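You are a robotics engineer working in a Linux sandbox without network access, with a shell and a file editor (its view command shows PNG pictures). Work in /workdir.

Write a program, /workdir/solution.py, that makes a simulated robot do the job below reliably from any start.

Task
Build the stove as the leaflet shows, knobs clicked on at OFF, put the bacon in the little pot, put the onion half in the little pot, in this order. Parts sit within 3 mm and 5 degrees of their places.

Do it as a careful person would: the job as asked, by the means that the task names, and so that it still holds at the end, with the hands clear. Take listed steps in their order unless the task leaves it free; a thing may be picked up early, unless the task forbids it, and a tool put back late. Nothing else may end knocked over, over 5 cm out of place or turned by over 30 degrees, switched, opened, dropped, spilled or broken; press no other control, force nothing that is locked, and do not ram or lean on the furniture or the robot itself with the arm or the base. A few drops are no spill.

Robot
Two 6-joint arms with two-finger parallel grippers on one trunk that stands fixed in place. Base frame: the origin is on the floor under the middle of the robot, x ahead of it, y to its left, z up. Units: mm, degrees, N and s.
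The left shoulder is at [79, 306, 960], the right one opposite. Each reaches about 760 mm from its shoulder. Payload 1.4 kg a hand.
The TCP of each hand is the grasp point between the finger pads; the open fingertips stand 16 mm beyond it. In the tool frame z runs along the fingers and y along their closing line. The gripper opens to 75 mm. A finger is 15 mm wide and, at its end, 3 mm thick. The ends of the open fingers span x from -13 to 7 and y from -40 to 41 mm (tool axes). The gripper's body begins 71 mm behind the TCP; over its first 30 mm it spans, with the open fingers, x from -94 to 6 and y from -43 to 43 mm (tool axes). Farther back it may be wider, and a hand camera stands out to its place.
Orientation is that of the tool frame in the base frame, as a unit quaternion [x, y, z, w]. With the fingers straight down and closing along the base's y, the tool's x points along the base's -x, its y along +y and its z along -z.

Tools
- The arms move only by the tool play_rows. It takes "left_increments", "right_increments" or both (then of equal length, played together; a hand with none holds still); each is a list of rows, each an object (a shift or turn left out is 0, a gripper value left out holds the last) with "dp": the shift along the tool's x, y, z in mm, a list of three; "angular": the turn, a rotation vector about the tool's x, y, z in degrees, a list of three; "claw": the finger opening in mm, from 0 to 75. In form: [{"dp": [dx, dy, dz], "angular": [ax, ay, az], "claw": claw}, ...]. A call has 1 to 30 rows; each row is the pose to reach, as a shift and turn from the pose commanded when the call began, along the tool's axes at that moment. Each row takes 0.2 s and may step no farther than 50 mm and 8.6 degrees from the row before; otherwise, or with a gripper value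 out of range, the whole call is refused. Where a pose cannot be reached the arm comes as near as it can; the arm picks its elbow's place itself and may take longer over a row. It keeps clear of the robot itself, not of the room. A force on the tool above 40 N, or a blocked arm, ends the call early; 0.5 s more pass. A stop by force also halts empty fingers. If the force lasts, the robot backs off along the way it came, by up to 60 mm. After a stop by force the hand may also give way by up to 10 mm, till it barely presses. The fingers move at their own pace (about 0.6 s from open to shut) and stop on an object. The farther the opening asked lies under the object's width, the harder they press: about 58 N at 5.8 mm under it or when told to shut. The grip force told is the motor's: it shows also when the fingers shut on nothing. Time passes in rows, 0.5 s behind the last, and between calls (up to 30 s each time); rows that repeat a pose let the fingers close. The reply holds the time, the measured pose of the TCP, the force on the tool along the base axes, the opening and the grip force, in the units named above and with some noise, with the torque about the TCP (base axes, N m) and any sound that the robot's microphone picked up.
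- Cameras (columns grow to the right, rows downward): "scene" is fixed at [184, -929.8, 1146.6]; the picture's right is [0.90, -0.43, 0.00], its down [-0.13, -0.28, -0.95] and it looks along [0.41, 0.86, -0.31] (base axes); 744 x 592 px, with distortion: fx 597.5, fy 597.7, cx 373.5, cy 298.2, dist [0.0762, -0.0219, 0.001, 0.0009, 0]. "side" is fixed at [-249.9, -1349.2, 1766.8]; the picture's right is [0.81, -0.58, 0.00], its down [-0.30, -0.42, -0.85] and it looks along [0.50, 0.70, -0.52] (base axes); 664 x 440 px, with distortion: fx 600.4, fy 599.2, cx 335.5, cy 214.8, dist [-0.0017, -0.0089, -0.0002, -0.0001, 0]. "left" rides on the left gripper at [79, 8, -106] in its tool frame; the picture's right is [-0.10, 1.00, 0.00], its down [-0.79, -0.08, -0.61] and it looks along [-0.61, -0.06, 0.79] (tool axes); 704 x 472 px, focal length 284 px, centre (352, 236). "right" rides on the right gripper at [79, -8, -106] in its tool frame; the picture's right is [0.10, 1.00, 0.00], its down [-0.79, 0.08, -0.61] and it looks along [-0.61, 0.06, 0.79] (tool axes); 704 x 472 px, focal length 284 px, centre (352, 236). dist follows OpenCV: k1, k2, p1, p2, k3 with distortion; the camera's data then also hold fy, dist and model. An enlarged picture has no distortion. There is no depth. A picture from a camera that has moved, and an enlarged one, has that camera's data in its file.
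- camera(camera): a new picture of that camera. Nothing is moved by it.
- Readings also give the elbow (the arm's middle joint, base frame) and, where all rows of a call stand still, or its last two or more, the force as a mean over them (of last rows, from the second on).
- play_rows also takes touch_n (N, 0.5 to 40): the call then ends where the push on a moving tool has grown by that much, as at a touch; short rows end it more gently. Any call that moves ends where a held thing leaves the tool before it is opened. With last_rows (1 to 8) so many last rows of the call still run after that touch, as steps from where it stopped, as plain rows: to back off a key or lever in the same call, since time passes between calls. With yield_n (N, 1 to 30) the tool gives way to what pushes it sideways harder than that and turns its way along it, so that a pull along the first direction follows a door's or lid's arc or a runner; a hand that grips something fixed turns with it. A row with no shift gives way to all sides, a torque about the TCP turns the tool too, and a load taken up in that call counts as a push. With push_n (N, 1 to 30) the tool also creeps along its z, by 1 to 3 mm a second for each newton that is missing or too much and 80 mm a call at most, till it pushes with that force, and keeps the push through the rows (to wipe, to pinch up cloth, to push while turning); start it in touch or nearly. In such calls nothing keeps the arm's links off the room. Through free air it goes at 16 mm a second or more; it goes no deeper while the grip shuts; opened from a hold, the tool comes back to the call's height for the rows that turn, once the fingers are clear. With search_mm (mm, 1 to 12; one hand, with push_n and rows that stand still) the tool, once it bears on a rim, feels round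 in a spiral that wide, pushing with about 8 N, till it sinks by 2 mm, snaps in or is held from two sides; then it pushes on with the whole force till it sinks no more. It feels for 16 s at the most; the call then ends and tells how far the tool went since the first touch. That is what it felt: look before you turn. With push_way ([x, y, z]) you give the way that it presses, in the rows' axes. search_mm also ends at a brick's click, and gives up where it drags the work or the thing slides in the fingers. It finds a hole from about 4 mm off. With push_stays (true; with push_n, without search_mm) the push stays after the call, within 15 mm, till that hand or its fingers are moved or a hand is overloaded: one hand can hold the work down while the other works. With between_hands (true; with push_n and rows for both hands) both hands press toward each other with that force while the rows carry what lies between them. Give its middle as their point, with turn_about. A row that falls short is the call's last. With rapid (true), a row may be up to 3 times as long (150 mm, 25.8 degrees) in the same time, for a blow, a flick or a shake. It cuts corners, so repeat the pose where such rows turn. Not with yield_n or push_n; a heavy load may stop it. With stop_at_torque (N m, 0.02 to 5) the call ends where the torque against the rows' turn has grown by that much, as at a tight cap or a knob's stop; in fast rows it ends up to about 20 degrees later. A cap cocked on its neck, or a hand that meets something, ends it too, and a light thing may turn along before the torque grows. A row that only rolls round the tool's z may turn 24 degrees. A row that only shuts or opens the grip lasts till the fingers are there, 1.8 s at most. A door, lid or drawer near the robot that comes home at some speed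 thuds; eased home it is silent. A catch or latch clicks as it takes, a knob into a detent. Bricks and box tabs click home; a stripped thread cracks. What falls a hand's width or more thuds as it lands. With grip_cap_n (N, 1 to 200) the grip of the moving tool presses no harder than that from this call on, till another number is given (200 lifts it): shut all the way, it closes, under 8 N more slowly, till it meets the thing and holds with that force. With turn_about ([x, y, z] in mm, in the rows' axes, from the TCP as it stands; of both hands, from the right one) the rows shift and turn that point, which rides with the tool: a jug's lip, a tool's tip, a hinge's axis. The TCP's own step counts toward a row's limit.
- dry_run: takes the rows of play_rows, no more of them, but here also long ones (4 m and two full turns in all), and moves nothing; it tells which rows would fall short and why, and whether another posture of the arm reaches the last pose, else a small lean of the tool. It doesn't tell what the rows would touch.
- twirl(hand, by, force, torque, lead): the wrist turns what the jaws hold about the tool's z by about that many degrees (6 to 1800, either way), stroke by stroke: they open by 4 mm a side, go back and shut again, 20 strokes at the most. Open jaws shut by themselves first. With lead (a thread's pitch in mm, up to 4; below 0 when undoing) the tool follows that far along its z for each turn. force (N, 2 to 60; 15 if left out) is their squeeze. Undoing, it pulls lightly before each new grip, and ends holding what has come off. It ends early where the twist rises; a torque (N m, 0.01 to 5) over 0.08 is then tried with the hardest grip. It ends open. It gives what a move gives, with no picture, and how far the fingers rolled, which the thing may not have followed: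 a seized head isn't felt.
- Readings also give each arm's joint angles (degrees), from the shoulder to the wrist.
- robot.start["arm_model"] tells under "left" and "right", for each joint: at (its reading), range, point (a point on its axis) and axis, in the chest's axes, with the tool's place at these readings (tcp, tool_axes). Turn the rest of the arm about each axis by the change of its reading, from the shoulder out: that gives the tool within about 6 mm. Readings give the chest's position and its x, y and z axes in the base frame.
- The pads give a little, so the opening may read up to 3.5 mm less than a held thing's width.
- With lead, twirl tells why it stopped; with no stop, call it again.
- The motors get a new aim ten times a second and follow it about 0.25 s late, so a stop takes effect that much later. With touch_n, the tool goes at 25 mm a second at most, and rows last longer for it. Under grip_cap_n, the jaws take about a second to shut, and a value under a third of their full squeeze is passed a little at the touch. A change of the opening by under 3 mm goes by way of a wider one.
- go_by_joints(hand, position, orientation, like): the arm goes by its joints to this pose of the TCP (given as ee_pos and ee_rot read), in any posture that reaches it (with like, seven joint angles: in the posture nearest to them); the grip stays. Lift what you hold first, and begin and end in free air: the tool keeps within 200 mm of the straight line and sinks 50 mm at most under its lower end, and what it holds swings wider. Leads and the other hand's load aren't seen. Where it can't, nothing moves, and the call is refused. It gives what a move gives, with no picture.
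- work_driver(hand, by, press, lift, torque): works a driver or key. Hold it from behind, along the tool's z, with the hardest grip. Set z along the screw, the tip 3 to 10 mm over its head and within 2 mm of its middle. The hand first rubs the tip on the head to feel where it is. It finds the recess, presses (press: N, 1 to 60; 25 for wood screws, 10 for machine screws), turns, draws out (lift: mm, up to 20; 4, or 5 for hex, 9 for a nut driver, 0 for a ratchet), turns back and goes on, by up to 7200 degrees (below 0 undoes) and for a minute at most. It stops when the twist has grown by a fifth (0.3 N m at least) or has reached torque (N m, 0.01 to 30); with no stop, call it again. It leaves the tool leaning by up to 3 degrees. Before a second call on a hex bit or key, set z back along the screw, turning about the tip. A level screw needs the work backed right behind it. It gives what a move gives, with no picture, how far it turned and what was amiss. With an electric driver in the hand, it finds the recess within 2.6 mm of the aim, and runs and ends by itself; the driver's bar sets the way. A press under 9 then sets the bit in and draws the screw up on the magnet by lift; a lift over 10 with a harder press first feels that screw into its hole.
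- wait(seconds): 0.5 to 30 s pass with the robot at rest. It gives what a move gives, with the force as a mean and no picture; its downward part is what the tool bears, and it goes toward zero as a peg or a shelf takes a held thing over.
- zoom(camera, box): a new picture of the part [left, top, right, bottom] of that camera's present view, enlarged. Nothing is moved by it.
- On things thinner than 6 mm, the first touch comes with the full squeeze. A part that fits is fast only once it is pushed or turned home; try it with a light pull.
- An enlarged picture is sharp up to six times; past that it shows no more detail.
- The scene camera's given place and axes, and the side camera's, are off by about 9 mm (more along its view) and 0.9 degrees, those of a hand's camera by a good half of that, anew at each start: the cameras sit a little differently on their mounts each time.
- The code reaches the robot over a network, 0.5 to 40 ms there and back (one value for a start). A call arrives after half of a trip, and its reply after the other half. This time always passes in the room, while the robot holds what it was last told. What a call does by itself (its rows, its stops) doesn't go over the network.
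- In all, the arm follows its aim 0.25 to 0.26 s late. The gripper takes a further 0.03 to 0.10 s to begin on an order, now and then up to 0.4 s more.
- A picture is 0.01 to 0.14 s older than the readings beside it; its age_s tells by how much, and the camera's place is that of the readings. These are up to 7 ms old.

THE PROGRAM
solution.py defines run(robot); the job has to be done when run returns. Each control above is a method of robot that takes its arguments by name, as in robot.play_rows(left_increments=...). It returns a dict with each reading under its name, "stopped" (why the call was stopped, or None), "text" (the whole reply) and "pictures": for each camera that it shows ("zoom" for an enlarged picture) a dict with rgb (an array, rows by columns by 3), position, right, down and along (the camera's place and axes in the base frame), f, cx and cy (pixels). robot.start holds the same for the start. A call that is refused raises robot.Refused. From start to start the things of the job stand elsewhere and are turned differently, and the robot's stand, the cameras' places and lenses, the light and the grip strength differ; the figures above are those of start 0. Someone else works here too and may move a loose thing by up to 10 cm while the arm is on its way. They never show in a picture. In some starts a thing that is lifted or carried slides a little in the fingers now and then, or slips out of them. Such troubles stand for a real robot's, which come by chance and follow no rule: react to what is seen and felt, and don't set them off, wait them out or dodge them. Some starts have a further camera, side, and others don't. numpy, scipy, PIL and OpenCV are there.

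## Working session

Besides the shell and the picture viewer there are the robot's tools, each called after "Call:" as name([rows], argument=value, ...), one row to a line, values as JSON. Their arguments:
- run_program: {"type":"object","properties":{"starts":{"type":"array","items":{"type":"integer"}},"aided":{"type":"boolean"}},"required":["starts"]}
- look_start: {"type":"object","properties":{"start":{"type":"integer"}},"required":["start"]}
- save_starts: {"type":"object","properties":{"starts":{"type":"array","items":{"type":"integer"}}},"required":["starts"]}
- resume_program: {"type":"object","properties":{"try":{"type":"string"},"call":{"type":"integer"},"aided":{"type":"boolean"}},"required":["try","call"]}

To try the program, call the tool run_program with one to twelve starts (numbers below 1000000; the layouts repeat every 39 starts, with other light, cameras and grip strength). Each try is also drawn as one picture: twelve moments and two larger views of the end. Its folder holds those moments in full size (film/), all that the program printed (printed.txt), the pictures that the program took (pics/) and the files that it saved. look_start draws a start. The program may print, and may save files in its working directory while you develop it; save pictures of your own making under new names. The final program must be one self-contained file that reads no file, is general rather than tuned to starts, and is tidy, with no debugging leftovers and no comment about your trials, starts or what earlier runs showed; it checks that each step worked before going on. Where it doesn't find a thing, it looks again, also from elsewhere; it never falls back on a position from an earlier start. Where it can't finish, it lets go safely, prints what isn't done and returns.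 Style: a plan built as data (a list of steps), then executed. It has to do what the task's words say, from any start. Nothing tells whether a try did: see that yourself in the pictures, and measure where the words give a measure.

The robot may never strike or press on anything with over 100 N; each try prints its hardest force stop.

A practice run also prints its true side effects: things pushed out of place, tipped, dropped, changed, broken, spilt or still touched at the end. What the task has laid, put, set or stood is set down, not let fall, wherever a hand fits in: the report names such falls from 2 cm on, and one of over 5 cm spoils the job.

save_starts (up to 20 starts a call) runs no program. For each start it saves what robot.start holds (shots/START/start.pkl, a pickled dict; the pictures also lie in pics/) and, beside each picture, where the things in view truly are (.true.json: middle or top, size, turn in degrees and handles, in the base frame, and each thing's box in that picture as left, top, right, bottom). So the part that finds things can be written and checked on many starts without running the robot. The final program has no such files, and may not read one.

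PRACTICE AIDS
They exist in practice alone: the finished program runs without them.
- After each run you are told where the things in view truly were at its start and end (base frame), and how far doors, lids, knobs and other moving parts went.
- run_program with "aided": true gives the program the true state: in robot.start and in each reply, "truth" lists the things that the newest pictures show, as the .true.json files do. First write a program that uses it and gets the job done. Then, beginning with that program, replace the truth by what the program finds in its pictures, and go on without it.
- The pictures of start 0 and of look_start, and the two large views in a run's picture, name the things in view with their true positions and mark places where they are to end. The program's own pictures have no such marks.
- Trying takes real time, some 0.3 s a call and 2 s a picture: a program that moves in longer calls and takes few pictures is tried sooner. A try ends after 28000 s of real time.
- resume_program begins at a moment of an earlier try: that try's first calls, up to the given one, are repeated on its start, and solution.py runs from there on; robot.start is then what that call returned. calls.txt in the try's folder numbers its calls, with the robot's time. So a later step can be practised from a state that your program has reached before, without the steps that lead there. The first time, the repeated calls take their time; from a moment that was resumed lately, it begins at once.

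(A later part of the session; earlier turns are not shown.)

```bash
cd /workdir; cat src/50_arm.py
```

```text
# ---------------------------------------------------------------- where the arms truly are

class Calibration:
    """A Kalman filter for the stove's place and for all that the motors' readings leave out.

    Each arm has 24 numbers: joint offsets, its footing, its tool's fitting, and offsets that hold for the
    present posture alone. Every sight of the stove corrects them, and the stove's top defines the level.
    """

    LASTING = [1, 1, 1, 3.5, 2.8, 2.8] + [6, 5, 2, 0.3, 1.0, 0.3] + [0.5, 0.5, 0.5, 0.2, 0.2, 0.15]
    PASSING = np.array([0.07, 0.06, 0.06, 0.1, 0.1, 0.09])
    STOVE_DOUBT = np.array([100.0, 100.0, 10.0, 20.0])

    def __init__(self):
        self.state = np.zeros(52)
        self.covariance = np.diag(np.r_[self.STOVE_DOUBT, np.tile(np.r_[self.LASTING, self.PASSING], 2)] ** 2)

    @staticmethod
    def share(side):
        return slice(4, 28) if side > 0 else slice(28, 52)

    def errors(self, side):
        return self.state[self.share(side)].reshape(4, 6)

    @property
    def stove(self):
        return pose(rot_z(self.state[3]), self.state[:3])

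    def put_stove(self, frame):
        """Forget where the stove stood and start from this pose."""
        self.state[:4] = *frame[:3, 3], yaw_of(frame)
        self.covariance[:4] = self.covariance[:, :4] = 0
        self.covariance[:4, :4] = np.diag(self.STOVE_DOUBT ** 2)

    def moved(self, side, travel):
        kept = 0.95 * math.exp(-travel / 25)
        passing = slice(self.share(side).stop - 6, self.share(side).stop)
        self.state[passing] *= kept
        self.covariance[passing] *= kept
        self.covariance[:, passing] *= kept
        self.covariance[passing, passing] += (1 - kept ** 2) * np.diag(self.PASSING ** 2)

    def sensitivity(self, view):
        """How the stove's pose as the view places it, less its estimate, changes with each number."""
        arm, point = view.arm, self.state[:3]
        joints = view.angles + arm.offsets
        tool, by_joints = arm.pose_of(joints), jacobian(arm.side, joints, point)
        result = np.zeros((6, 52))
        result[[0, 1, 2, 5], [0, 1, 2, 3]] = -1
        by_footing, by_fitting = lever(np.eye(3), point - shoulder(arm.side)), lever(tool[:3, :3], point - tool[:3, 3])
        result[:, self.share(arm.side)] = np.hstack([by_joints, by_footing, by_fitting, by_joints])
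        return result

    def doubt(self, view):
        """Covariance of where the stove will show in the view."""
        rates = self.sensitivity(view)
        return rates @ self.covariance @ rates.T

    def absorb(self, view, fit):
        seen, before = inverse(view.frame) @ fit.frame, self.state.copy()
        for _ in range(3):
            miss, rates = difference(view.arm.place(view).frame @ seen, self.stove), self.sensitivity(view)
            gain = self.covariance @ rates.T @ np.linalg.inv(rates @ self.covariance @ rates.T + 4 * fit.covariance)
            self.state = before - gain @ (miss - rates @ (self.state - before))
        self.covariance -= gain @ rates @ self.covariance
        self.covariance = (self.covariance + self.covariance.T) / 2
        view.arm.place(view)


# ---------------------------------------------------------------- moving an arm

class Trouble(Exception):
    """A step did not go as planned; the arm has to draw back and look again."""


class Arm:
    """One arm, steered joint by joint so that each joint's friction, play and sag can be made up for."""

    FRICTION, FRICTION_PER_TORQUE = np.array([0.3, 0.24, 0.33, 0.62, 0.67, 0.72]), np.array([0, 0.11, 0.09, 0.3, 0, 0])
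    BIAS = np.array([0.0, -0.14, -0.14, -0.04, 0.0, 0.0])
    PLAY = np.array([0.17, 0.05, 0.01, 0.02, 0.08, 0.06])
    SAG = np.array([0.0, 0.06, 0.0, 0.72, 0.68, 0.0])
    GIVE = np.array([0.72, 0.72, 0.72, 5.7, 5.7, 5.7])
    LEAST_STEP = np.array([0.12, 0.35, 0.5, 0.4, 0.3, 0.4])

    def __init__(self, robot, hand, calibration):
        self.robot, self.hand, self.side, self.calibration = robot, hand, SIDES[hand], calibration
        self.held, self.grip, self.heard, self.shunned = None, HOME, "", []
        self.slack, self.trim = np.zeros(6), np.zeros(6)
        self.order = self.motors = backward(self.side, self.reading(robot.start))
        self.width = robot.start[hand + "_width"]
        picture = robot.start["pictures"][hand]
        self.nominal_mount = inverse(self.reading(robot.start)) @ camera_frame(picture)
        self.mount = camera_mount(picture, self.nominal_mount, self.width)

    def reading(self, reply):
        return pose(Rotation.from_quat(reply[self.hand + "_ee_rot"]).as_matrix(), reply[self.hand + "_ee_pos"])

    def turned_to(self, motors):
        self.slack = np.clip(self.slack - (motors - self.motors), -self.PLAY, self.PLAY)
        self.motors = motors

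    @property
    def offsets(self):
        errors = self.calibration.errors(self.side)
        return errors[0] + errors[3]

    def burden(self, joints, push=0.0):
        """Torques from the held part's weight, and from pushing it down with so many newtons."""
        weight = self.held.kind.weight if self.held else 0.0
        return (weight - push) * load_torques(self.side, joints, self.grip[:3, 3])

    @property
    def angles(self):
        return self.motors + self.slack + self.SAG * (weight_torques(self.side, self.motors) + self.burden(self.motors))

    @property
    def joints(self):
        return self.angles + self.offsets

    @property
    def tool(self):
        return self.pose_of(self.joints)

    def ends(self):
        errors, foot = self.calibration.errors(self.side), pose(None, shoulder(self.side))
        return nudged(foot, errors[1]) @ inverse(foot), nudged(HOME, errors[2])

    def pose_of(self, joints):
        footing, fitting = self.ends()
        return footing @ forward(self.side, joints) @ fitting

    def joints_for(self, tools):
        footing, fitting = self.ends()
        return backward(self.side, inverse(footing) @ tools @ inverse(fitting))

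    def spare(self, joints):
        return np.minimum(spare_travel(joints - self.offsets), wrist_room(joints))

    def nearly(self, tool, pivot=None, least_bend=25):
        """Joints for a pose, with the tool leant outward, about itself or a pivot, by as much as it takes to reach."""
        about = shift(*tool[:3, 3] if pivot is None else pivot)
        axis = np.cross(unit((about[:3, 3] - shoulder(self.side)) * [1, 1, 0]), UP)
        angles = np.linspace(0, 35 if pivot is None else 50, 350)
        leans = np.tile(HOME, (len(angles), 1, 1))
        leans[:, :3, :3] = Rotation.from_rotvec(np.outer(angles, axis), True).as_matrix()
        joints = self.joints_for(about @ leans @ inverse(about) @ tool)
        motors = joints - self.offsets
        overbent = np.maximum(motors[:, 3] - HIGHEST[3], -wrist_room(joints))
        lacking = np.maximum(STRETCHED + least_bend - motors[:, 2], 0) + np.maximum(overbent, 0)
        return np.clip(motors[np.argmin(lacking)], LOWEST, HIGHEST) + self.offsets

    def stance(self, azimuth, distance, height, tilt, twist, pivot=None):
        """Joints for an easy pose given from the shoulder, with angles counted away from the other arm.

        To see a pivot that lies far away, the hand leans about it and backs off till the view is steep enough.
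        """
        place = shoulder(self.side) * [1, 1, 0] + rot_z(self.side * azimuth) @ [distance, 0, height]
        tool = pose(pointing(self.side * (azimuth + twist), tilt), place)
        if pivot is None:
            return self.nearly(tool, None, 36)

        def sight(joints):
            return carry(self.pose_of(joints), self.mount[:3, 3]) - pivot

        return min((self.nearly(shift(z=back) @ tool, pivot, 36) for back in range(0, 201, 25)),
                   key=lambda joints: length(sight(joints)) / 900 - unit(sight(joints))[2])

    def straight(self, tool, first, last, way=UP):
        """Joint waypoints on a line from a pose, from one distance along it to another."""
        distances = np.linspace(first, last, 2 + int(abs(last - first) / 15))
        return [self.nearly(shift(*way * distance) @ tool) for distance in distances]

    def aimed(self, point, target):
        """Joints that bring a point of the tool to a target by the shoulder and the wrist alone."""
        joints, used = self.joints, [1, 3, 4]
        for _ in range(3):
            now = carry(self.pose_of(joints), point)
            joints[used] += np.linalg.solve(jacobian(self.side, joints, now)[:3, used], target - now)
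        return joints

    def blend(self, motors, tool):
        """Take in a reading of the joints and one of the tool's pose."""
        rates = jacobian(self.side, motors, tool[:3, 3])
        miss = difference(tool, forward(self.side, motors))
        self.turned_to(motors + np.linalg.solve(rates.T @ rates + np.eye(6), rates.T @ miss))

    def call(self, control, **arguments):
        """Use a control that moves the arm, and take in the readings that it gives."""
        try:
            reply = control(**arguments)
        except self.robot.Refused as refusal:
            raise Trouble(f"the {self.hand} arm cannot move: {refusal}") from refusal
        before = self.motors
        self.blend(np.delete(reply[self.hand + "_joint angles"], 2), self.reading(reply))
        self.calibration.moved(self.side, np.abs(self.motors - before).sum())
        self.width = reply[self.hand + "_width"]
        self.heard += str(reply.get("heard", ""))
        self.reply = reply  #DBG
        return reply

    def anchor(self, motors):
        """Give the arm an order in absolute terms, from which all later rows count."""
        motors = np.clip(motors, LOWEST, HIGHEST)
        tool = forward(self.side, motors)
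        reply = self.call(self.robot.go_by_joints, hand=self.hand, like=np.insert(motors, 2, 0.0).tolist(),
                          position=tool[:3, 3].tolist(),
                          orientation=Rotation.from_matrix(tool[:3, :3]).as_quat().tolist())
        self.order = self.motors if reply["stopped"] else motors

    def rows_between(self, start, end):
        """The joint orders after start up to end, in steps that a row can take."""
        step = difference(forward(self.side, end), forward(self.side, start))
        if length(step[:3]) < 49.5 and length(step[3:]) < 8.5:
            return [end]
        middle = (start + end) / 2
        return self.rows_between(start, middle) + self.rows_between(middle, end)

    def send(self, orders, claw, **options):
        """Send joint orders as the rows of one call; give why it was stopped, if it was."""
        moves = [inverse(forward(self.side, self.order)) @ forward(self.side, order) for order in orders]
        rows = [{"dp": move[:3, 3].tolist(), "angular": turn_of(move[:3, :3]).tolist()} for move in moves]
        if claw is not None:
            rows[0]["claw"] = float(claw)
        reply = self.call(self.robot.play_rows, **{self.hand + "_increments": rows}, **options)
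        debug_play(self, reply)  #DBG
        if fell_short := re.search(r"as far as the arm can: row (\d+)", reply["text"]):
            self.order = [self.order, *orders][int(fell_short[1]) - 1]
            self.anchor(self.order)
            return "out of reach"
        self.order = self.motors if reply["stopped"] else orders[-1]
        return reply["stopped"]

    def play(self, orders, claw=None, endings=None, **options):
        """Play joint orders, one for each row. endings are the rows to add where a call ends on that order.

        An arm that merely rests behind its last order may be called blocked. That drops the order, and with it
        the pull that bears the load, so it is given again at once.
        """
        rows = []
        for order, following, ending in itertools.zip_longest(orders, orders[1:], endings or ()):
            rows += self.rows_between(rows[-1] if rows else self.order, order)
            if following is not None and len(rows) + len(self.rows_between(order, following)) <= 27:
                continue
            rows += ending or []
            stopped = self.send(rows, claw, **options)
            resting = re.search(rf"row {len(rows)} .*blocked", stopped or "")
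            if resting and self.lead_share(rows[-1], self.motors) < 1.25:
                stopped = self.send(rows[-1:], None, rapid=True)
                stopped = None if "blocked" in (stopped or "") else stopped
            if stopped:
                raise Trouble(f"the {self.hand} arm did not get there: {stopped}")
            rows = []

    def lead_share(self, order, motors):
        """How far an order lies ahead of the motors, as a share of the most that the controller takes."""
        ahead = difference(forward(self.side, order), forward(self.side, motors))
        return max(length(ahead[:3]) / 92, length(ahead[3:]) / 13.8)

    def follow(self, path, rest=1, push=0.0, **options):
        """Follow joint angles row by row, each joint ordered ahead by what its load and its friction will take.

        Where that is far ahead, a call ends on an order that only bears the load.
        """
        now, ways, orders, endings = self.joints, np.zeros(6), [], []
        for joints in path + path[-1:] * rest:
            moving = (np.sign(joints - now) * ways > 0) | (np.abs(joints - now) > 0.4 * self.LEAST_STEP)
            ways, now = np.where(moving, np.sign(joints - now), ways), np.where(moving, joints, now)
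            torques = weight_torques(self.side, now) + self.burden(now)
            motors = now - self.offsets - self.SAG * torques + np.where(ways, ways * self.PLAY, -self.slack)
            lead = self.BIAS + self.trim - self.GIVE * self.burden(now, push)
            bearing = motors + lead / max(1.0, self.lead_share(motors + lead, motors))
            orders.append(bearing + ways * (self.FRICTION + self.FRICTION_PER_TORQUE * np.abs(torques)))
            endings.append([orders[-1], orders[-1], bearing] * int(self.lead_share(orders[-1], motors) > 0.6))
        self.play(orders, endings=endings, **options)
        self.slack = np.where(ways, -ways * self.PLAY, self.slack)
        self.calibration.moved(self.side, np.abs(np.diff(path, axis=0)).sum())
        debug_follow(self, motors, ways, path, push)  #DBG

    def correct(self, joints):
        """Make a small move in free air; what the joints stay behind is added to the next orders."""
        asked = np.abs(joints - self.joints) > 0.4 * self.LEAST_STEP
        self.follow([joints])
        behind = np.clip((joints - self.joints) * asked, -2, 2)
        self.trim = np.clip(self.trim + 0.8 * (behind - np.clip(behind, -0.12, 0.12)), -4, 4)

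    def timed(self, waypoints, pace):
        """Rows along joint waypoints at pace mm a row, starting and ending gently.

        The nearer the elbow is to its stretch, the slower it has to turn, or it swings past its reading.
        """
        dense = np.vstack([np.linspace(a, b, 2 + int(np.abs(b - a).max() / 3), endpoint=False)
                           for a, b in zip(waypoints, waypoints[1:])] + [waypoints[-1]])
        tools = [forward(self.side, joints) for joints in dense]
        steps = np.array([difference(a, b) for a, b in zip(tools[1:], tools)])
        steps = np.maximum(np.linalg.norm(steps[:, :3], axis=1), 5.8 * np.linalg.norm(steps[:, 3:], axis=1))
        for_elbow = np.abs(np.diff(300 / np.maximum(dense[:, 2] - STRETCHED, 8)))
        rows = np.r_[0, np.cumsum(np.maximum(steps / pace, for_elbow) + 1e-6)]
        speeds = np.arange(math.ceil(rows[-1] + 1.5)) + 0.5
        speeds = np.minimum(np.minimum(speeds, speeds[::-1]) / 1.8, 1)
        marks = np.cumsum(speeds) / speeds.sum() * rows[-1]
        marks = np.r_[marks, np.full(3 * (dense[-1, 2] < 40), rows[-1])]
        return list(np.stack([np.interp(marks, rows, column) for column in dense.T], 1))

    def glide(self, *legs, **options):
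        """Move along legs, each given as (joint waypoints, pace)."""
        path = [self.joints]
        for waypoints, pace in legs:
            path += self.timed([path[-1], *waypoints], pace)
        self.follow(path[1:], **options)

    def place(self, view):
        view.frame = self.pose_of(view.angles + self.offsets) @ self.mount
        return view

    def look(self, at=None, size=None):
        """A picture from the hand: all of its view, or size mm round a point."""
        if size is None:
            reply = self.robot.camera(camera=self.hand)
        else:
            lens = self.robot.start["pictures"][self.hand]
            whole = np.array(lens["rgb"].shape[1::-1])
            local = carry(inverse(self.tool @ self.mount), at)
            half = whole / 2 * np.clip(lens["f"] * size / max(local[2], 1.0) / whole[1], 1 / 6, 1)
            middle = np.clip(local[:2] / max(local[2], 1.0) * lens["f"] + whole / 2, half, whole - half)
            box = np.r_[middle - half, middle + half].round().astype(int).tolist()
            reply = self.robot.zoom(camera=self.hand, box=box)
        picture = reply["pictures"][self.hand if size is None else "zoom"]
        self.blend(self.motors, camera_frame(picture) @ inverse(self.nominal_mount))
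        view = View(picture)
        view.arm, view.angles = self, self.angles
        view.blind = gripper_mask(self.place(view), self.tool, self.width)
        debug_look(self, view, picture, reply)  #DBG
        return view
```

```bash
cd /workdir; printf '\n\n' >> src/35_colours.py; python tools/build.py final; grep -n -B3 "^# -------" solution.py | grep -vE "^[0-9]+-$|^--$" | cut -c1-110; python tools/unused.py; awk 'length>120' solution.py | wc -l; python tools/build.py; rm -rf src_054; cp -r src src_054
```

```text
2283 lines
11-from scipy.spatial.transform import Rotation
14:# ---------------------------------------------------------------- geometry
110-    return math.degrees(math.acos(min(1.0, max(-1.0, frame[2, 2]))))
113:# ---------------------------------------------------------------- shapes
244-    return hides
247:# ---------------------------------------------------------------- the things of the job
424-         ((ONION,), 1), ((BACON, BACON_ON_SIDE, BACON_ON_END), 1))
427:# ---------------------------------------------------------------- fitting shapes to pictures
609-    return sorted(results, key=lambda result: -result[0])[:keep]
612:# ---------------------------------------------------------------- telling things by their colours
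705-    return [(matches[k, i, j], pose(rot_z(yaws[k]), origins[i, j])) for k, i, j in tops]
708:# ---------------------------------------------------------------- the arm's geometry
789-    return (axes * np.cross(UP, carry(tool, point) - points)).sum(1) / 1000
792:# ---------------------------------------------------------------- the gripper
849-    return np.array(rows + [(-44, 0, z, 40) for z in (-110, -166, -240)] + [(-95, 0, -180, 45)])
852:# ---------------------------------------------------------------- where the arms truly are
918-        view.arm.place(view)
921:# ---------------------------------------------------------------- moving an arm
1181-        return view
1184:# ---------------------------------------------------------------- what stands where
1333-        return spots[free]
1336:# ---------------------------------------------------------------- finding things in pictures
1509-    return found
1512:# ---------------------------------------------------------------- choosing holds and routes
1715-    return leg
1718:# ---------------------------------------------------------------- doing the work
2249-        return True
2252:# ---------------------------------------------------------------- the plan
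once: ['run']
colour_match unused {'total'}
0
2362 lines
```

Call:
run_program(starts=[555,547,507,518,468,29,275,482], aided=true)

```text
start 555: the program ran to its end; ended at 646 s after 291 calls; force stops 0; side effects: none; picture: runs/055_start555/film.png
truly, at the start (base frame, mm): table stove middle [485.0, 125.0, 775.0], turned -90.0 degrees; alloy ring base middle [335.0, 355.0, 758.0], turned -90.0 degrees; brass flame ring middle [512.0, 338.0, 755.0], turned -78.0 degrees; black flame cover middle [573.0, -109.0, 756.0], turned 26.0 degrees; pan support middle [326.0, 568.0, 771.0], turned 88.0 degrees; alloy ring base middle [289.0, 219.0, 749.0], turned 130.0 degrees; brass flame ring middle [271.0, -97.0, 746.0], turned -165.0 degrees; black flame cover middle [320.0, 55.0, 747.0], turned -156.0 degrees; pan support middle [520.0, 498.0, 774.0], turned -45.0 degrees; little pot middle [540.0, -246.0, 777.0], turned -89.0 degrees; stove knob middle [251.0, -255.0, 753.0], turned 69.0 degrees; stove knob middle [410.0, -100.0, 762.0], turned 64.0 degrees; bacon middle [342.0, -247.0, 762.0], turned -143.0 degrees; little pot top [540.0, -246.0, 753.0], turned 91.0 degrees; onion half middle [417.0, -249.0, 763.0], turned -3.0 degrees; little pot board middle [471.0, -199.0, 759.0], turned -89.0 degrees
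truly, at the end (base frame, mm): table stove middle [485.0, 125.0, 775.0], turned -90.0 degrees; alloy ring base middle [513.0, 207.0, 806.0], turned -110.0 degrees; brass flame ring middle [514.0, 43.0, 815.0], turned -148.0 degrees; black flame cover middle [514.0, 43.0, 823.0], turned 36.0 degrees; pan support middle [512.0, 208.0, 817.0], turned 0.0 degrees; alloy ring base middle [513.0, 43.0, 806.0], turned 99.0 degrees; brass flame ring middle [513.0, 206.0, 815.0], turned -115.0 degrees; black flame cover middle [512.0, 207.0, 823.0], turned -116.0 degrees; pan support middle [513.0, 44.0, 817.0], turned -90.0 degrees; little pot middle [514.0, 44.0, 870.0], turned -87.0 degrees; stove knob middle [409.0, 80.0, 809.0], turned -91.0 degrees; stove knob middle [409.0, 170.0, 809.0], turned -89.0 degrees; bacon middle [532.0, 26.0, 859.0], turned -130.0 degrees; little pot top [514.0, 44.0, 846.0], turned 93.0 degrees; onion half middle [526.0, 72.0, 860.0], turned 38.0 degrees; stove grate board middle [450.0, 440.0, 759.0], turned -90.0 degrees
the left arm did not get there: stopped in row 9 (left hand): the held thing left the tool; the commanded pose is now the measured one

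start 547: the program ran to its end; ended at 654 s after 303 calls; force stops 0; side effects: none; picture: runs/055_start547/film.png
truly, at the start (base frame, mm): table stove middle [535.0, 125.0, 775.0], turned -90.0 degrees; alloy ring base middle [326.0, 353.0, 755.0], turned -108.0 degrees; brass flame ring middle [580.0, 355.0, 755.0], turned -90.0 degrees; black flame cover middle [616.0, -178.0, 756.0], turned 180.0 degrees; pan support middle [364.0, 513.0, 774.0], turned 49.0 degrees; alloy ring base middle [373.0, 138.0, 749.0], turned -172.0 degrees; brass flame ring middle [360.0, 16.0, 746.0], turned 4.0 degrees; black flame cover middle [562.0, -98.0, 756.0], turned -90.0 degrees; pan support middle [552.0, 474.0, 774.0], turned 176.0 degrees; little pot middle [573.0, -289.0, 777.0], turned -2.0 degrees; stove knob middle [318.0, -197.0, 753.0], turned -144.0 degrees; stove knob middle [482.0, -164.0, 762.0], turned -78.0 degrees; bacon middle [351.0, -269.0, 762.0], turned 69.0 degrees; little pot top [573.0, -289.0, 753.0], turned 178.0 degrees; onion half middle [441.0, -330.0, 760.0], turned 92.0 degrees; stove grate board middle [500.0, 440.0, 759.0], turned -90.0 degrees
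truly, at the end (base frame, mm): table stove middle [535.0, 125.0, 775.0], turned -90.0 degrees; alloy ring base middle [562.0, 43.0, 806.0], turned 112.0 degrees; brass flame ring middle [562.0, 207.0, 815.0], turned -99.0 degrees; black flame cover middle [562.0, 41.0, 823.0], turned -130.0 degrees; pan support middle [563.0, 44.0, 817.0], turned 0.0 degrees; alloy ring base middle [562.0, 207.0, 806.0], turned -172.0 degrees; brass flame ring middle [562.0, 42.0, 815.0], turned 14.0 degrees; black flame cover middle [561.0, 207.0, 823.0], turned -100.0 degrees; pan support middle [562.0, 208.0, 817.0], turned 90.0 degrees; little pot middle [562.0, 42.0, 870.0], turned 91.0 degrees; stove knob middle [459.0, 170.0, 809.0], turned -88.0 degrees; stove knob middle [459.0, 80.0, 809.0], turned -92.0 degrees; bacon middle [568.0, 17.0, 859.0], turned 40.0 degrees; little pot top [562.0, 42.0, 846.0], turned -89.0 degrees; onion half middle [582.0, 62.0, 860.0], turned -167.0 degrees; stove grate board middle [500.0, 440.0, 759.0], turned -90.0 degrees
the little pot does not sit right

start 507: the program ran to its end; ended at 856 s after 384 calls; force stops 0; side effects: onion half was let fall 2 cm into its place; picture: runs/055_start507/film.png
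truly, at the start (base frame, mm): table stove middle [632.0, 75.0, 775.0], turned -88.0 degrees; alloy ring base middle [485.0, 305.0, 758.0], turned -90.0 degrees; brass flame ring middle [456.0, 82.0, 746.0], turned -32.0 degrees; black flame cover middle [498.0, -145.0, 756.0], turned 89.0 degrees; pan support middle [478.0, 448.0, 774.0], turned -69.0 degrees; alloy ring base middle [466.0, 210.0, 749.0], turned 96.0 degrees; brass flame ring middle [465.0, -63.0, 746.0], turned 143.0 degrees; black flame cover middle [605.0, -153.0, 756.0], turned 65.0 degrees; pan support middle [670.0, 448.0, 774.0], turned -45.0 degrees; little pot middle [693.0, -379.0, 776.0], turned 139.0 degrees; stove knob middle [449.0, -246.0, 762.0], turned 13.0 degrees; stove knob middle [525.0, -262.0, 762.0], turned 9.0 degrees; bacon middle [417.0, -318.0, 758.0], turned 14.0 degrees; little pot top [693.0, -375.0, 752.0], turned -41.0 degrees; onion half middle [541.0, -363.0, 763.0], turned -166.0 degrees; stove grate board middle [600.0, 390.0, 759.0], turned -90.0 degrees
truly, at the end (base frame, mm): table stove middle [632.0, 75.0, 775.0], turned -88.0 degrees; alloy ring base middle [656.0, 158.0, 806.0], turned -98.0 degrees; brass flame ring middle [661.0, -5.0, 815.0], turned -40.0 degrees; black flame cover middle [655.0, 157.0, 823.0], turned 121.0 degrees; pan support middle [662.0, -5.0, 817.0], turned -88.0 degrees; alloy ring base middle [662.0, -5.0, 806.0], turned 67.0 degrees; brass flame ring middle [656.0, 158.0, 815.0], turned 176.0 degrees; black flame cover middle [661.0, -5.0, 823.0], turned 77.0 degrees; pan support middle [656.0, 159.0, 817.0], turned -88.0 degrees; little pot middle [662.0, -5.0, 870.0], turned 92.0 degrees; stove knob middle [558.0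, 28.0, 809.0], turned -87.0 degrees; stove knob middle [554.0, 118.0, 809.0], turned -87.0 degrees; bacon middle [669.0, -34.0, 859.0], turned 26.0 degrees; little pot top [662.0, -5.0, 846.0], turned -88.0 degrees; onion half middle [686.0, 15.0, 860.0], turned -118.0 degrees
truly, parts that move: green mailer front wall turns from 90 (shut) to 0 (open) degrees: 0 at the start, 0 to 0 on the way, 0 at the end
the little pot does not sit right
the fingers did not get round the little pot

start 518: the program ran to its end; ended at 683 s after 326 calls; force stops 0; side effects: none; picture: runs/055_start518/film.png
truly, at the start (base frame, mm): table stove middle [435.0, 275.0, 775.0], turned -90.0 degrees; alloy ring base middle [228.0, 430.0, 749.0], turned -135.0 degrees; brass flame ring middle [391.0, 495.0, 755.0], turned -46.0 degrees; black flame cover middle [461.0, 30.0, 756.0], turned 143.0 degrees; pan support middle [283.0, 681.0, 774.0], turned 109.0 degrees; alloy ring base middle [264.0, 307.0, 749.0], turned 143.0 degrees; brass flame ring middle [282.0, 52.0, 755.0], turned -90.0 degrees; black flame cover middle [261.0, 149.0, 747.0], turned 157.0 degrees; pan support middle [470.0, 648.0, 774.0], turned -45.0 degrees; little pot middle [481.0, -139.0, 777.0], turned -166.0 degrees; stove knob middle [247.0, -49.0, 762.0], turned -123.0 degrees; stove knob middle [343.0, -28.0, 762.0], turned -90.0 degrees; bacon middle [263.0, -188.0, 758.0], turned -13.0 degrees; little pot top [481.0, -139.0, 753.0], turned 14.0 degrees; onion half middle [348.0, -115.0, 763.0], turned -90.0 degrees; little pot board middle [400.0, -40.0, 759.0], turned -90.0 degrees
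truly, at the end (base frame, mm): table stove middle [435.0, 275.0, 775.0], turned -90.0 degrees; alloy ring base middle [463.0, 356.0, 806.0], turned 165.0 degrees; brass flame ring middle [463.0, 193.0, 815.0], turned -87.0 degrees; black flame cover middle [463.0, 356.0, 823.0], turned -178.0 degrees; pan support middle [462.0, 358.0, 817.0], turned 90.0 degrees; alloy ring base middle [462.0, 193.0, 806.0], turned -168.0 degrees; brass flame ring middle [463.0, 356.0, 815.0], turned -32.0 degrees; black flame cover middle [463.0, 193.0, 823.0], turned -155.0 degrees; pan support middle [463.0, 193.0, 817.0], turned -90.0 degrees; little pot middle [462.0, 193.0, 870.0], turned -91.0 degrees; stove knob middle [359.0, 230.0, 809.0], turned -93.0 degrees; stove knob middle [359.0, 320.0, 809.0], turned -92.0 degrees; bacon middle [488.0, 187.0, 859.0], turned 72.0 degrees; little pot top [462.0, 193.0, 846.0], turned 89.0 degrees; onion half middle [444.0, 198.0, 860.0], turned -59.0 degrees; stove grate board middle [400.0, 590.0, 759.0], turned -90.0 degrees
the little pot does not sit right
the fingers did not get round the bacon

start 468: the program ran to its end; ended at 916 s after 433 calls; force stops 0; side effects: onion half was let fall 3 cm into its place; picture: runs/055_start468/film.png
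truly, at the start (base frame, mm): table stove middle [632.0, 75.0, 775.0], turned -88.0 degrees; alloy ring base middle [485.0, 305.0, 758.0], turned -90.0 degrees; brass flame ring middle [456.0, 82.0, 746.0], turned -32.0 degrees; black flame cover middle [498.0, -145.0, 756.0], turned 89.0 degrees; pan support middle [478.0, 448.0, 774.0], turned -69.0 degrees; alloy ring base middle [466.0, 210.0, 749.0], turned 96.0 degrees; brass flame ring middle [465.0, -63.0, 746.0], turned 143.0 degrees; black flame cover middle [605.0, -153.0, 756.0], turned 65.0 degrees; pan support middle [670.0, 448.0, 774.0], turned -45.0 degrees; little pot middle [693.0, -379.0, 776.0], turned 139.0 degrees; stove knob middle [449.0, -246.0, 762.0], turned 13.0 degrees; stove knob middle [525.0, -262.0, 762.0], turned 9.0 degrees; bacon middle [417.0, -318.0, 758.0], turned 14.0 degrees; little pot top [693.0, -375.0, 752.0], turned -41.0 degrees; onion half middle [541.0, -363.0, 763.0], turned -166.0 degrees; stove grate board middle [600.0, 390.0, 759.0], turned -90.0 degrees
truly, at the end (base frame, mm): table stove middle [632.0, 75.0, 775.0], turned -88.0 degrees; alloy ring base middle [656.0, 158.0, 806.0], turned -98.0 degrees; brass flame ring middle [662.0, -5.0, 815.0], turned -47.0 degrees; black flame cover middle [655.0, 157.0, 823.0], turned 121.0 degrees; pan support middle [663.0, -4.0, 817.0], turned -87.0 degrees; alloy ring base middle [663.0, -5.0, 806.0], turned 57.0 degrees; brass flame ring middle [656.0, 158.0, 815.0], turned 175.0 degrees; black flame cover middle [661.0, -5.0, 823.0], turned 77.0 degrees; pan support middle [656.0, 159.0, 817.0], turned -88.0 degrees; little pot middle [662.0, -7.0, 870.0], turned 92.0 degrees; stove knob middle [558.0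, 28.0, 809.0], turned -89.0 degrees; stove knob middle [554.0, 118.0, 809.0], turned -86.0 degrees; bacon middle [665.0, -35.0, 859.0], turned 27.0 degrees; little pot top [662.0, -7.0, 846.0], turned -88.0 degrees; onion half middle [692.0, 1.0, 860.0], turned -128.0 degrees
truly, parts that move: green mailer front wall turns from 90 (shut) to 0 (open) degrees: 0 at the start, 0 to 0 on the way, 0 at the end
the little pot does not sit right
the little pot does not sit right

start 29: the program ran to its end; ended at 680 s after 320 calls; force stops 0; side effects: none; picture: runs/055_start29/film.png
truly, at the start (base frame, mm): table stove middle [635.0, 75.0, 775.0], turned -90.0 degrees; alloy ring base middle [450.0, 326.0, 758.0], turned -7.0 degrees; brass flame ring middle [579.0, 300.0, 755.0], turned 20.0 degrees; black flame cover middle [543.0, -151.0, 756.0], turned 177.0 degrees; pan support middle [494.0, 527.0, 772.0], turned 85.0 degrees; alloy ring base middle [477.0, 226.0, 749.0], turned -2.0 degrees; brass flame ring middle [469.0, 12.0, 746.0], turned 96.0 degrees; black flame cover middle [433.0, -161.0, 753.0], turned -103.0 degrees; pan support middle [670.0, 448.0, 774.0], turned -45.0 degrees; little pot middle [673.0, -291.0, 777.0], turned -89.0 degrees; stove knob middle [402.0, -262.0, 753.0], turned 65.0 degrees; stove knob middle [531.0, -241.0, 762.0], turned -50.0 degrees; bacon middle [491.0, -392.0, 758.0], turned -13.0 degrees; little pot top [673.0, -291.0, 753.0], turned 91.0 degrees; onion half middle [562.0, -361.0, 763.0], turned -38.0 degrees; stove grate board middle [600.0, 390.0, 759.0], turned -90.0 degrees
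truly, at the end (base frame, mm): table stove middle [635.0, 75.0, 775.0], turned -90.0 degrees; alloy ring base middle [663.0, 157.0, 806.0], turned -30.0 degrees; brass flame ring middle [662.0, 156.0, 815.0], turned 20.0 degrees; black flame cover middle [662.0, 155.0, 823.0], turned -174.0 degrees; pan support middle [662.0, 156.0, 817.0], turned 0.0 degrees; alloy ring base middle [662.0, -7.0, 806.0], turned -33.0 degrees; brass flame ring middle [662.0, -8.0, 815.0], turned 84.0 degrees; black flame cover middle [661.0, -8.0, 823.0], turned -64.0 degrees; pan support middle [662.0, -6.0, 817.0], turned -90.0 degrees; little pot middle [663.0, -7.0, 870.0], turned -88.0 degrees; stove knob middle [559.0, 30.0, 809.0], turned -90.0 degrees; stove knob middle [559.0, 120.0, 809.0], turned -90.0 degrees; bacon middle [658.0, -32.0, 859.0], turned 46.0 degrees; little pot top [663.0, -7.0, 846.0], turned 92.0 degrees; onion half middle [692.0, -7.0, 860.0], turned -5.0 degrees; stove grate board middle [600.0, 390.0, 759.0], turned -90.0 degrees
the alloy base is not where it was

start 275: the program ran to its end; ended at 784 s after 378 calls; force stops 0; side effects: none; picture: runs/055_start275/film.png
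truly, at the start (base frame, mm): table stove middle [418.0, 173.0, 775.0], turned 93.0 degrees; alloy ring base middle [285.0, 405.0, 758.0], turned -90.0 degrees; brass flame ring middle [513.0, 398.0, 755.0], turned -46.0 degrees; black flame cover middle [235.0, -198.0, 755.0], turned -121.0 degrees; pan support middle [282.0, 549.0, 774.0], turned -175.0 degrees; alloy ring base middle [377.0, 405.0, 758.0], turned -90.0 degrees; brass flame ring middle [237.0, 158.0, 746.0], turned -59.0 degrees; black flame cover middle [462.0, -48.0, 756.0], turned -90.0 degrees; pan support middle [470.0, 548.0, 774.0], turned -45.0 degrees; little pot middle [468.0, -188.0, 777.0], turned -90.0 degrees; stove knob middle [232.0, -117.0, 760.0], turned 58.0 degrees; stove knob middle [343.0, -128.0, 762.0], turned -90.0 degrees; bacon middle [258.0, -317.0, 753.0], turned -105.0 degrees; little pot top [468.0, -188.0, 753.0], turned 90.0 degrees; onion half middle [350.0, -266.0, 763.0], turned -143.0 degrees; stove grate board middle [400.0, 490.0, 759.0], turned -90.0 degrees
truly, at the end (base frame, mm): table stove middle [418.0, 173.0, 775.0], turned 93.0 degrees; alloy ring base middle [385.0, 253.0, 806.0], turned -155.0 degrees; brass flame ring middle [394.0, 90.0, 815.0], turned -71.0 degrees; black flame cover middle [384.0, 253.0, 823.0], turned -49.0 degrees; pan support middle [395.0, 91.0, 817.0], turned 93.0 degrees; alloy ring base middle [395.0, 90.0, 806.0], turned -145.0 degrees; brass flame ring middle [385.0, 253.0, 815.0], turned -65.0 degrees; black flame cover middle [394.0, 90.0, 823.0], turned -75.0 degrees; pan support middle [386.0, 255.0, 817.0], turned -87.0 degrees; little pot middle [386.0, 254.0, 870.0], turned -88.0 degrees; stove knob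 middle [491.0, 222.0, 809.0], turned 92.0 degrees; stove knob middle [496.0, 132.0, 809.0], turned 93.0 degrees; bacon middle [360.0, 262.0, 859.0], turned -12.0 degrees; little pot top [386.0, 254.0, 846.0], turned 92.0 degrees; onion half middle [405.0, 248.0, 860.0], turned -90.0 degrees; stove grate board middle [400.0, 490.0, 759.0], turned -90.0 degrees
the knob is not where it was
the black cover does not sit right
the black cover does not sit right
the black cover does not sit right
the left arm did not get there: stopped in row 9 (left hand): the held thing left the tool; the commanded pose is now the measured one
the fingers did not get round the bacon

start 482: the program ran to its end; ended at 642 s after 312 calls; force stops 0; side effects: none; picture: runs/055_start482/film.png
truly, at the start (base frame, mm): table stove middle [535.0, 125.0, 775.0], turned -90.0 degrees; alloy ring base middle [366.0, 279.0, 749.0], turned -99.0 degrees; brass flame ring middle [589.0, 332.0, 755.0], turned -6.0 degrees; black flame cover middle [470.0, -98.0, 756.0], turned -90.0 degrees; pan support middle [412.0, 498.0, 774.0], turned -45.0 degrees; alloy ring base middle [360.0, 186.0, 749.0], turned 157.0 degrees; brass flame ring middle [377.0, -161.0, 755.0], turned -4.0 degrees; black flame cover middle [362.0, 53.0, 747.0], turned -12.0 degrees; pan support middle [583.0, 543.0, 774.0], turned 85.0 degrees; little pot middle [568.0, -238.0, 777.0], turned -90.0 degrees; stove knob middle [295.0, -82.0, 753.0], turned -161.0 degrees; stove knob middle [443.0, -178.0, 762.0], turned -90.0 degrees; bacon middle [377.0, -225.0, 762.0], turned -161.0 degrees; little pot top [568.0, -238.0, 753.0], turned 90.0 degrees; onion half middle [448.0, -265.0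, 763.0], turned -90.0 degrees; little pot board middle [500.0, -190.0, 759.0], turned -90.0 degrees
truly, at the end (base frame, mm): table stove middle [535.0, 125.0, 775.0], turned -90.0 degrees; alloy ring base middle [562.0, 43.0, 806.0], turned -60.0 degrees; brass flame ring middle [562.0, 44.0, 815.0], turned -17.0 degrees; black flame cover middle [563.0, 206.0, 823.0], turned -61.0 degrees; pan support middle [562.0, 208.0, 817.0], turned -90.0 degrees; alloy ring base middle [562.0, 207.0, 806.0], turned 166.0 degrees; brass flame ring middle [563.0, 207.0, 815.0], turned 35.0 degrees; black flame cover middle [561.0, 43.0, 823.0], turned 7.0 degrees; pan support middle [562.0, 44.0, 817.0], turned 0.0 degrees; little pot middle [563.0, 42.0, 870.0], turned -90.0 degrees; stove knob middle [459.0, 170.0, 809.0], turned -91.0 degrees; stove knob middle [459.0, 80.0, 809.0], turned -92.0 degrees; bacon middle [570.0, 16.0, 859.0], turned -149.0 degrees; little pot top [563.0, 42.0, 846.0], turned 90.0 degrees; onion half middle [581.0, 59.0, 860.0], turned -41.0 degrees; stove grate board middle [500.0, 440.0, 759.0], turned -90.0 degrees
the little pot does not sit right
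```

```bash
cd /workdir; awk '/STEP put a brass ring on the right/,/STEP put a pan support round the left/' runs/055_start275/dbg.txt | grep -vE "candidate|line up|kept/slid|stove |take miss" | cut -c1-170 | head -90
```

```text
STEP put a brass ring on the right base 364.00
 leg brass ring left 7.32 tilt 10.00 final True [ 32.39  22.8  134.11  31.2   84.05  31.61] [ 6.77 32.34 99.64 58.25 89.03  1.48]
   inspect #33 brass ring 0.84 288 [-2.02  2.56 -4.58  0.12  0.33  0.  ] lean 0.05 z 746.43
 leg brass ring left 13.19 tilt 10.00 final True [ 32.11  23.15 134.68  30.6   84.02  31.32] [ 6.77 32.14 99.46 58.63 89.03  1.48]
   gripped 51.10 51 59.80 [-0.06 -0.76 -0.13 -0.14 -0.15 -0.53]
   in hand #34 brass ring 0.73 249 [ 0.02  0.05  0.53 -0.02  0.62  0.01] lean 0.49 z 844.46
   lowered [-2.09  0.39 -0.58  0.09  0.47 -0.06] (-2.50 0.30 1.40)
   check #35 brass ring 0.72 274 [-0.21  1.15 -0.03 -0.89 -0.2   0.  ] lean 0.92 z 815.69
      TRUE brass ring [-0.33  1.77] z 815.00 yaw 0.00 tilt 0
STEP put a black cover on the left ring 387.43
 leg black cover left 6.57 tilt 16.00 final True [41.96 58.15 63.22 42.92 87.11 -7.87] [ 32.99  21.49 109.81  32.71  88.75  -1.91]
   inspect #36 black cover 0.87 114 [ 1.1   2.67 -0.5  -0.54 -0.04  0.  ] lean 0.38 z 755.18
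 leg black cover left 4.84 tilt 16.00 final True [41.64 57.66 64.32 42.09 86.99 -8.17] [ 32.99  21.49 109.81  32.71  88.75  -1.91]
   gripped 54.90 56 59.60 [-0.24  1.94 -1.88  0.06  0.28  0.27]
   in hand #37 black cover 0.83 80 [ 1.02  0.04  0.35 -0.1   0.93  0.03] lean 1.16 z 847.85
   lowered [-1.32  0.79 -0.24  0.54  0.23 -0.  ] (-2.30 2.10 0.70)
   check #38 black cover 0.81 114 [ 0.12  0.79  0.94  1.02 -0.71  0.  ] lean 1.24 z 824.06
      TRUE black cover [0.37 0.31] z 823.00 yaw 0.00 tilt 0
STEP put a black cover on the right ring 411.29
 leg black cover left 11.90 tilt 36.00 final True [65.65 57.71 65.64 47.17 82.13 82.64] [-11.58  44.4   91.51  72.48  65.63  36.96]
   inspect #39 black cover 0.92 88 [ 1.99  0.47 -6.53  0.95  6.45  0.32] lean 24.95 z 754.56
 leg black cover left 11.64 tilt 36.00 final True [63.33 55.67 73.69 39.03 76.11 90.79] [-11.58  44.4   91.51  72.48  65.63  36.96]
   gripped 54.60 56 59.60 [0.02 0.55 1.04 0.3  0.04 0.14]
   in hand #40 black cover 0.98 64 [ 0.26 -0.21 -0.62  0.39  0.34  0.2 ] lean 0.26 z 848.49
   lowered [-1.91 -0.36 -1.37 -0.13  0.48 -0.04] (-1.80 -0.40 1.70)
   check #41 black cover 0.97 88 [-0.75  1.93  1.02 -0.44  0.07  0.  ] lean 0.44 z 823.52
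      TRUE black cover [-1.33  1.82] z 823.00 yaw -0.00 tilt 0
   check #42 black cover 0.86 115 [-1.22  2.54  0.93  0.83  0.02 -0.  ] lean 0.83 z 823.54
      TRUE black cover [-1.33  1.82] z 823.00 yaw -0.00 tilt 0
   check #43 black cover 0.77 115 [-0.74  2.46  0.82  0.93 -1.19  0.  ] lean 1.51 z 823.38
      TRUE black cover [-1.33  1.82] z 823.00 yaw -0.00 tilt 0
TROUBLE the black cover does not sit right
STEP put a black cover on the right ring 453.15
 leg black cover left 4.09 tilt 8.00 final True [  7.89  15.43 118.57  39.45  90.7    2.52] [  7.13  15.06 119.43  37.79  89.65   1.9 ]
   inspect #44 black cover 0.84 113 [-0.42 -1.1  -0.93 -1.11 -0.05  0.02] lean 0.99 z 823.30
 leg black cover left 1.97 tilt 0.00 final True [  7.35  21.71 111.25  47.32  89.38   2.07] [  5.71  22.25 110.68  47.35  89.37  10.42]
   gripped 54.90 56 59.90 [ 0.01 -0.63 -1.3  -0.09  0.01 -0.45]
   in hand #45 black cover 0.75 79 [ 0.07  0.12  0.33  0.56  1.42 -0.01] lean 1.27 z 846.92
   lowered [ 2.5  -0.04  4.31  0.58 -1.13  0.19] (-3.60 0.60 3.90)
   lowered [ 2.31 -0.03  3.96  0.67 -0.31  0.2 ] (-3.70 1.20 7.30)
   in hand #46 black cover 0.73 79 [-0.15 -0.03  0.14 -0.06  0.01  0.01] lean 0.74 z 849.63
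   lowered [-1.79  0.12  0.08  0.03  0.4  -0.04] (-3.10 -0.50 3.20)
   check #47 black cover 0.81 113 [-0.36  2.28  1.02  1.41 -0.35  0.  ] lean 1.45 z 823.92
      TRUE black cover [-0.33  1.77] z 823.00 yaw 0.00 tilt 0
   check #48 black cover 0.86 115 [-0.43  1.84  0.31  0.44  0.06 -0.  ] lean 0.44 z 823.27
      TRUE black cover [-0.33  1.77] z 823.00 yaw 0.00 tilt 0
   check #49 black cover 0.79 115 [ 0.02  2.3   1.06  1.03 -1.23 -0.01] lean 1.61 z 824.00
      TRUE black cover [-0.33  1.77] z 823.00 yaw 0.00 tilt 0
TROUBLE the black cover does not sit right
STEP put a black cover on the right ring 491.56
 leg black cover left 4.05 tilt 8.00 final True [  8.3   15.35 118.46  39.82  89.45  -6.86] [  7.09  14.96 119.41  37.94  89.71   1.98]
   inspect #50 black cover 0.85 113 [-0.03 -1.11 -1.5  -0.83 -0.22  0.01] lean 0.96 z 823.35
 leg black cover left 1.84 tilt 0.00 final True [  8.46  21.62 111.29  47.37  89.43  -6.7 ] [  5.66  22.16 110.67  47.48  89.42  10.49]
   gripped 54.80 56 59.80 [ 1.83 -0.21  0.22 -0.02 -0.73 -0.34]
   in hand #51 black cover 0.75 82 [-0.77 -0.03 -0.55 -0.06  0.64 -0.01] lean 0.58 z 849.33
   lowered [0.86 0.24 3.57 0.1  0.04 0.18] (-3.60 0.80 3.50)
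   lowered [0.76 0.26 3.01 0.11 0.17 0.19] (-3.60 0.80 6.30)
   in hand #52 black cover 0.77 82 [ 0.02 -0.   -0.06 -0.46  0.14 -0.02] lean 0.69 z 848.25
   lowered [ 1.34 -0.71  3.07 -0.68 -0.46 -0.12] (-3.40 -0.50 3.00)
   lowered [ 1.85 -0.78  2.32 -0.66 -0.1  -0.12] (-3.30 1.50 6.50)
   check #53 black cover 0.78 112 [-1.57 -1.35  5.04 -3.85  1.5   0.02] lean 4.13 z 828.13
      TRUE black cover [-1.49 -1.18] z 827.00 yaw 0.00 tilt 7
   check #54 black cover 0.78 115 [-1.83 -1.61  4.43 -5.35  2.46  0.  ] lean 5.89 z 827.53
      TRUE black cover [-1.49 -1.18] z 827.00 yaw 0.00 tilt 7
TROUBLE the black cover does not sit right
STEP put a black cover on the right ring 529.94
 leg black cover left 4.18 tilt 8.00 final True [  7.22   9.35 125.09  32.18  87.12  -7.49] [  7.11  14.9  119.42  38.    89.72   2.02]
   inspect #55 black cover 0.83 113 [ 0.04 -0.48 -1.79 -0.04 -2.06  0.07] lean 7.87 z 826.56
 leg black cover left 2.05 tilt 0.00 final True [  8.07  14.75 118.92  38.81  88.5   -6.91] [  5.69  22.1  110.68  47.53  89.43  10.54]
   gripped 54.70 56 60.20 [ 0.58 -0.43 -0.22  0.23 -0.08  0.2 ]
   in hand #56 black cover 0.73 82 [ 0.33 -0.09  0.17  0.35  1.3   0.02] lean 1.06 z 849.65
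   lowered [-3.19  0.   -0.28  0.01  0.69 -0.02] (-3.30 1.70 1.40)
   check #57 black cover 0.77 113 [-0.11  2.51  1.16  1.21  0.12  0.  ] lean 1.22 z 824.24
      TRUE black cover [-0.33  1.77] z 823.00 yaw 0.00 tilt 0
   check #58 black cover 0.80 115 [-0.15  2.03  0.43  0.6  -0.   -0.  ] lean 0.60 z 823.57
      TRUE black cover [-0.33  1.77] z 823.00 yaw 0.00 tilt 0
STEP put a pan support round the left burner 554.59
```

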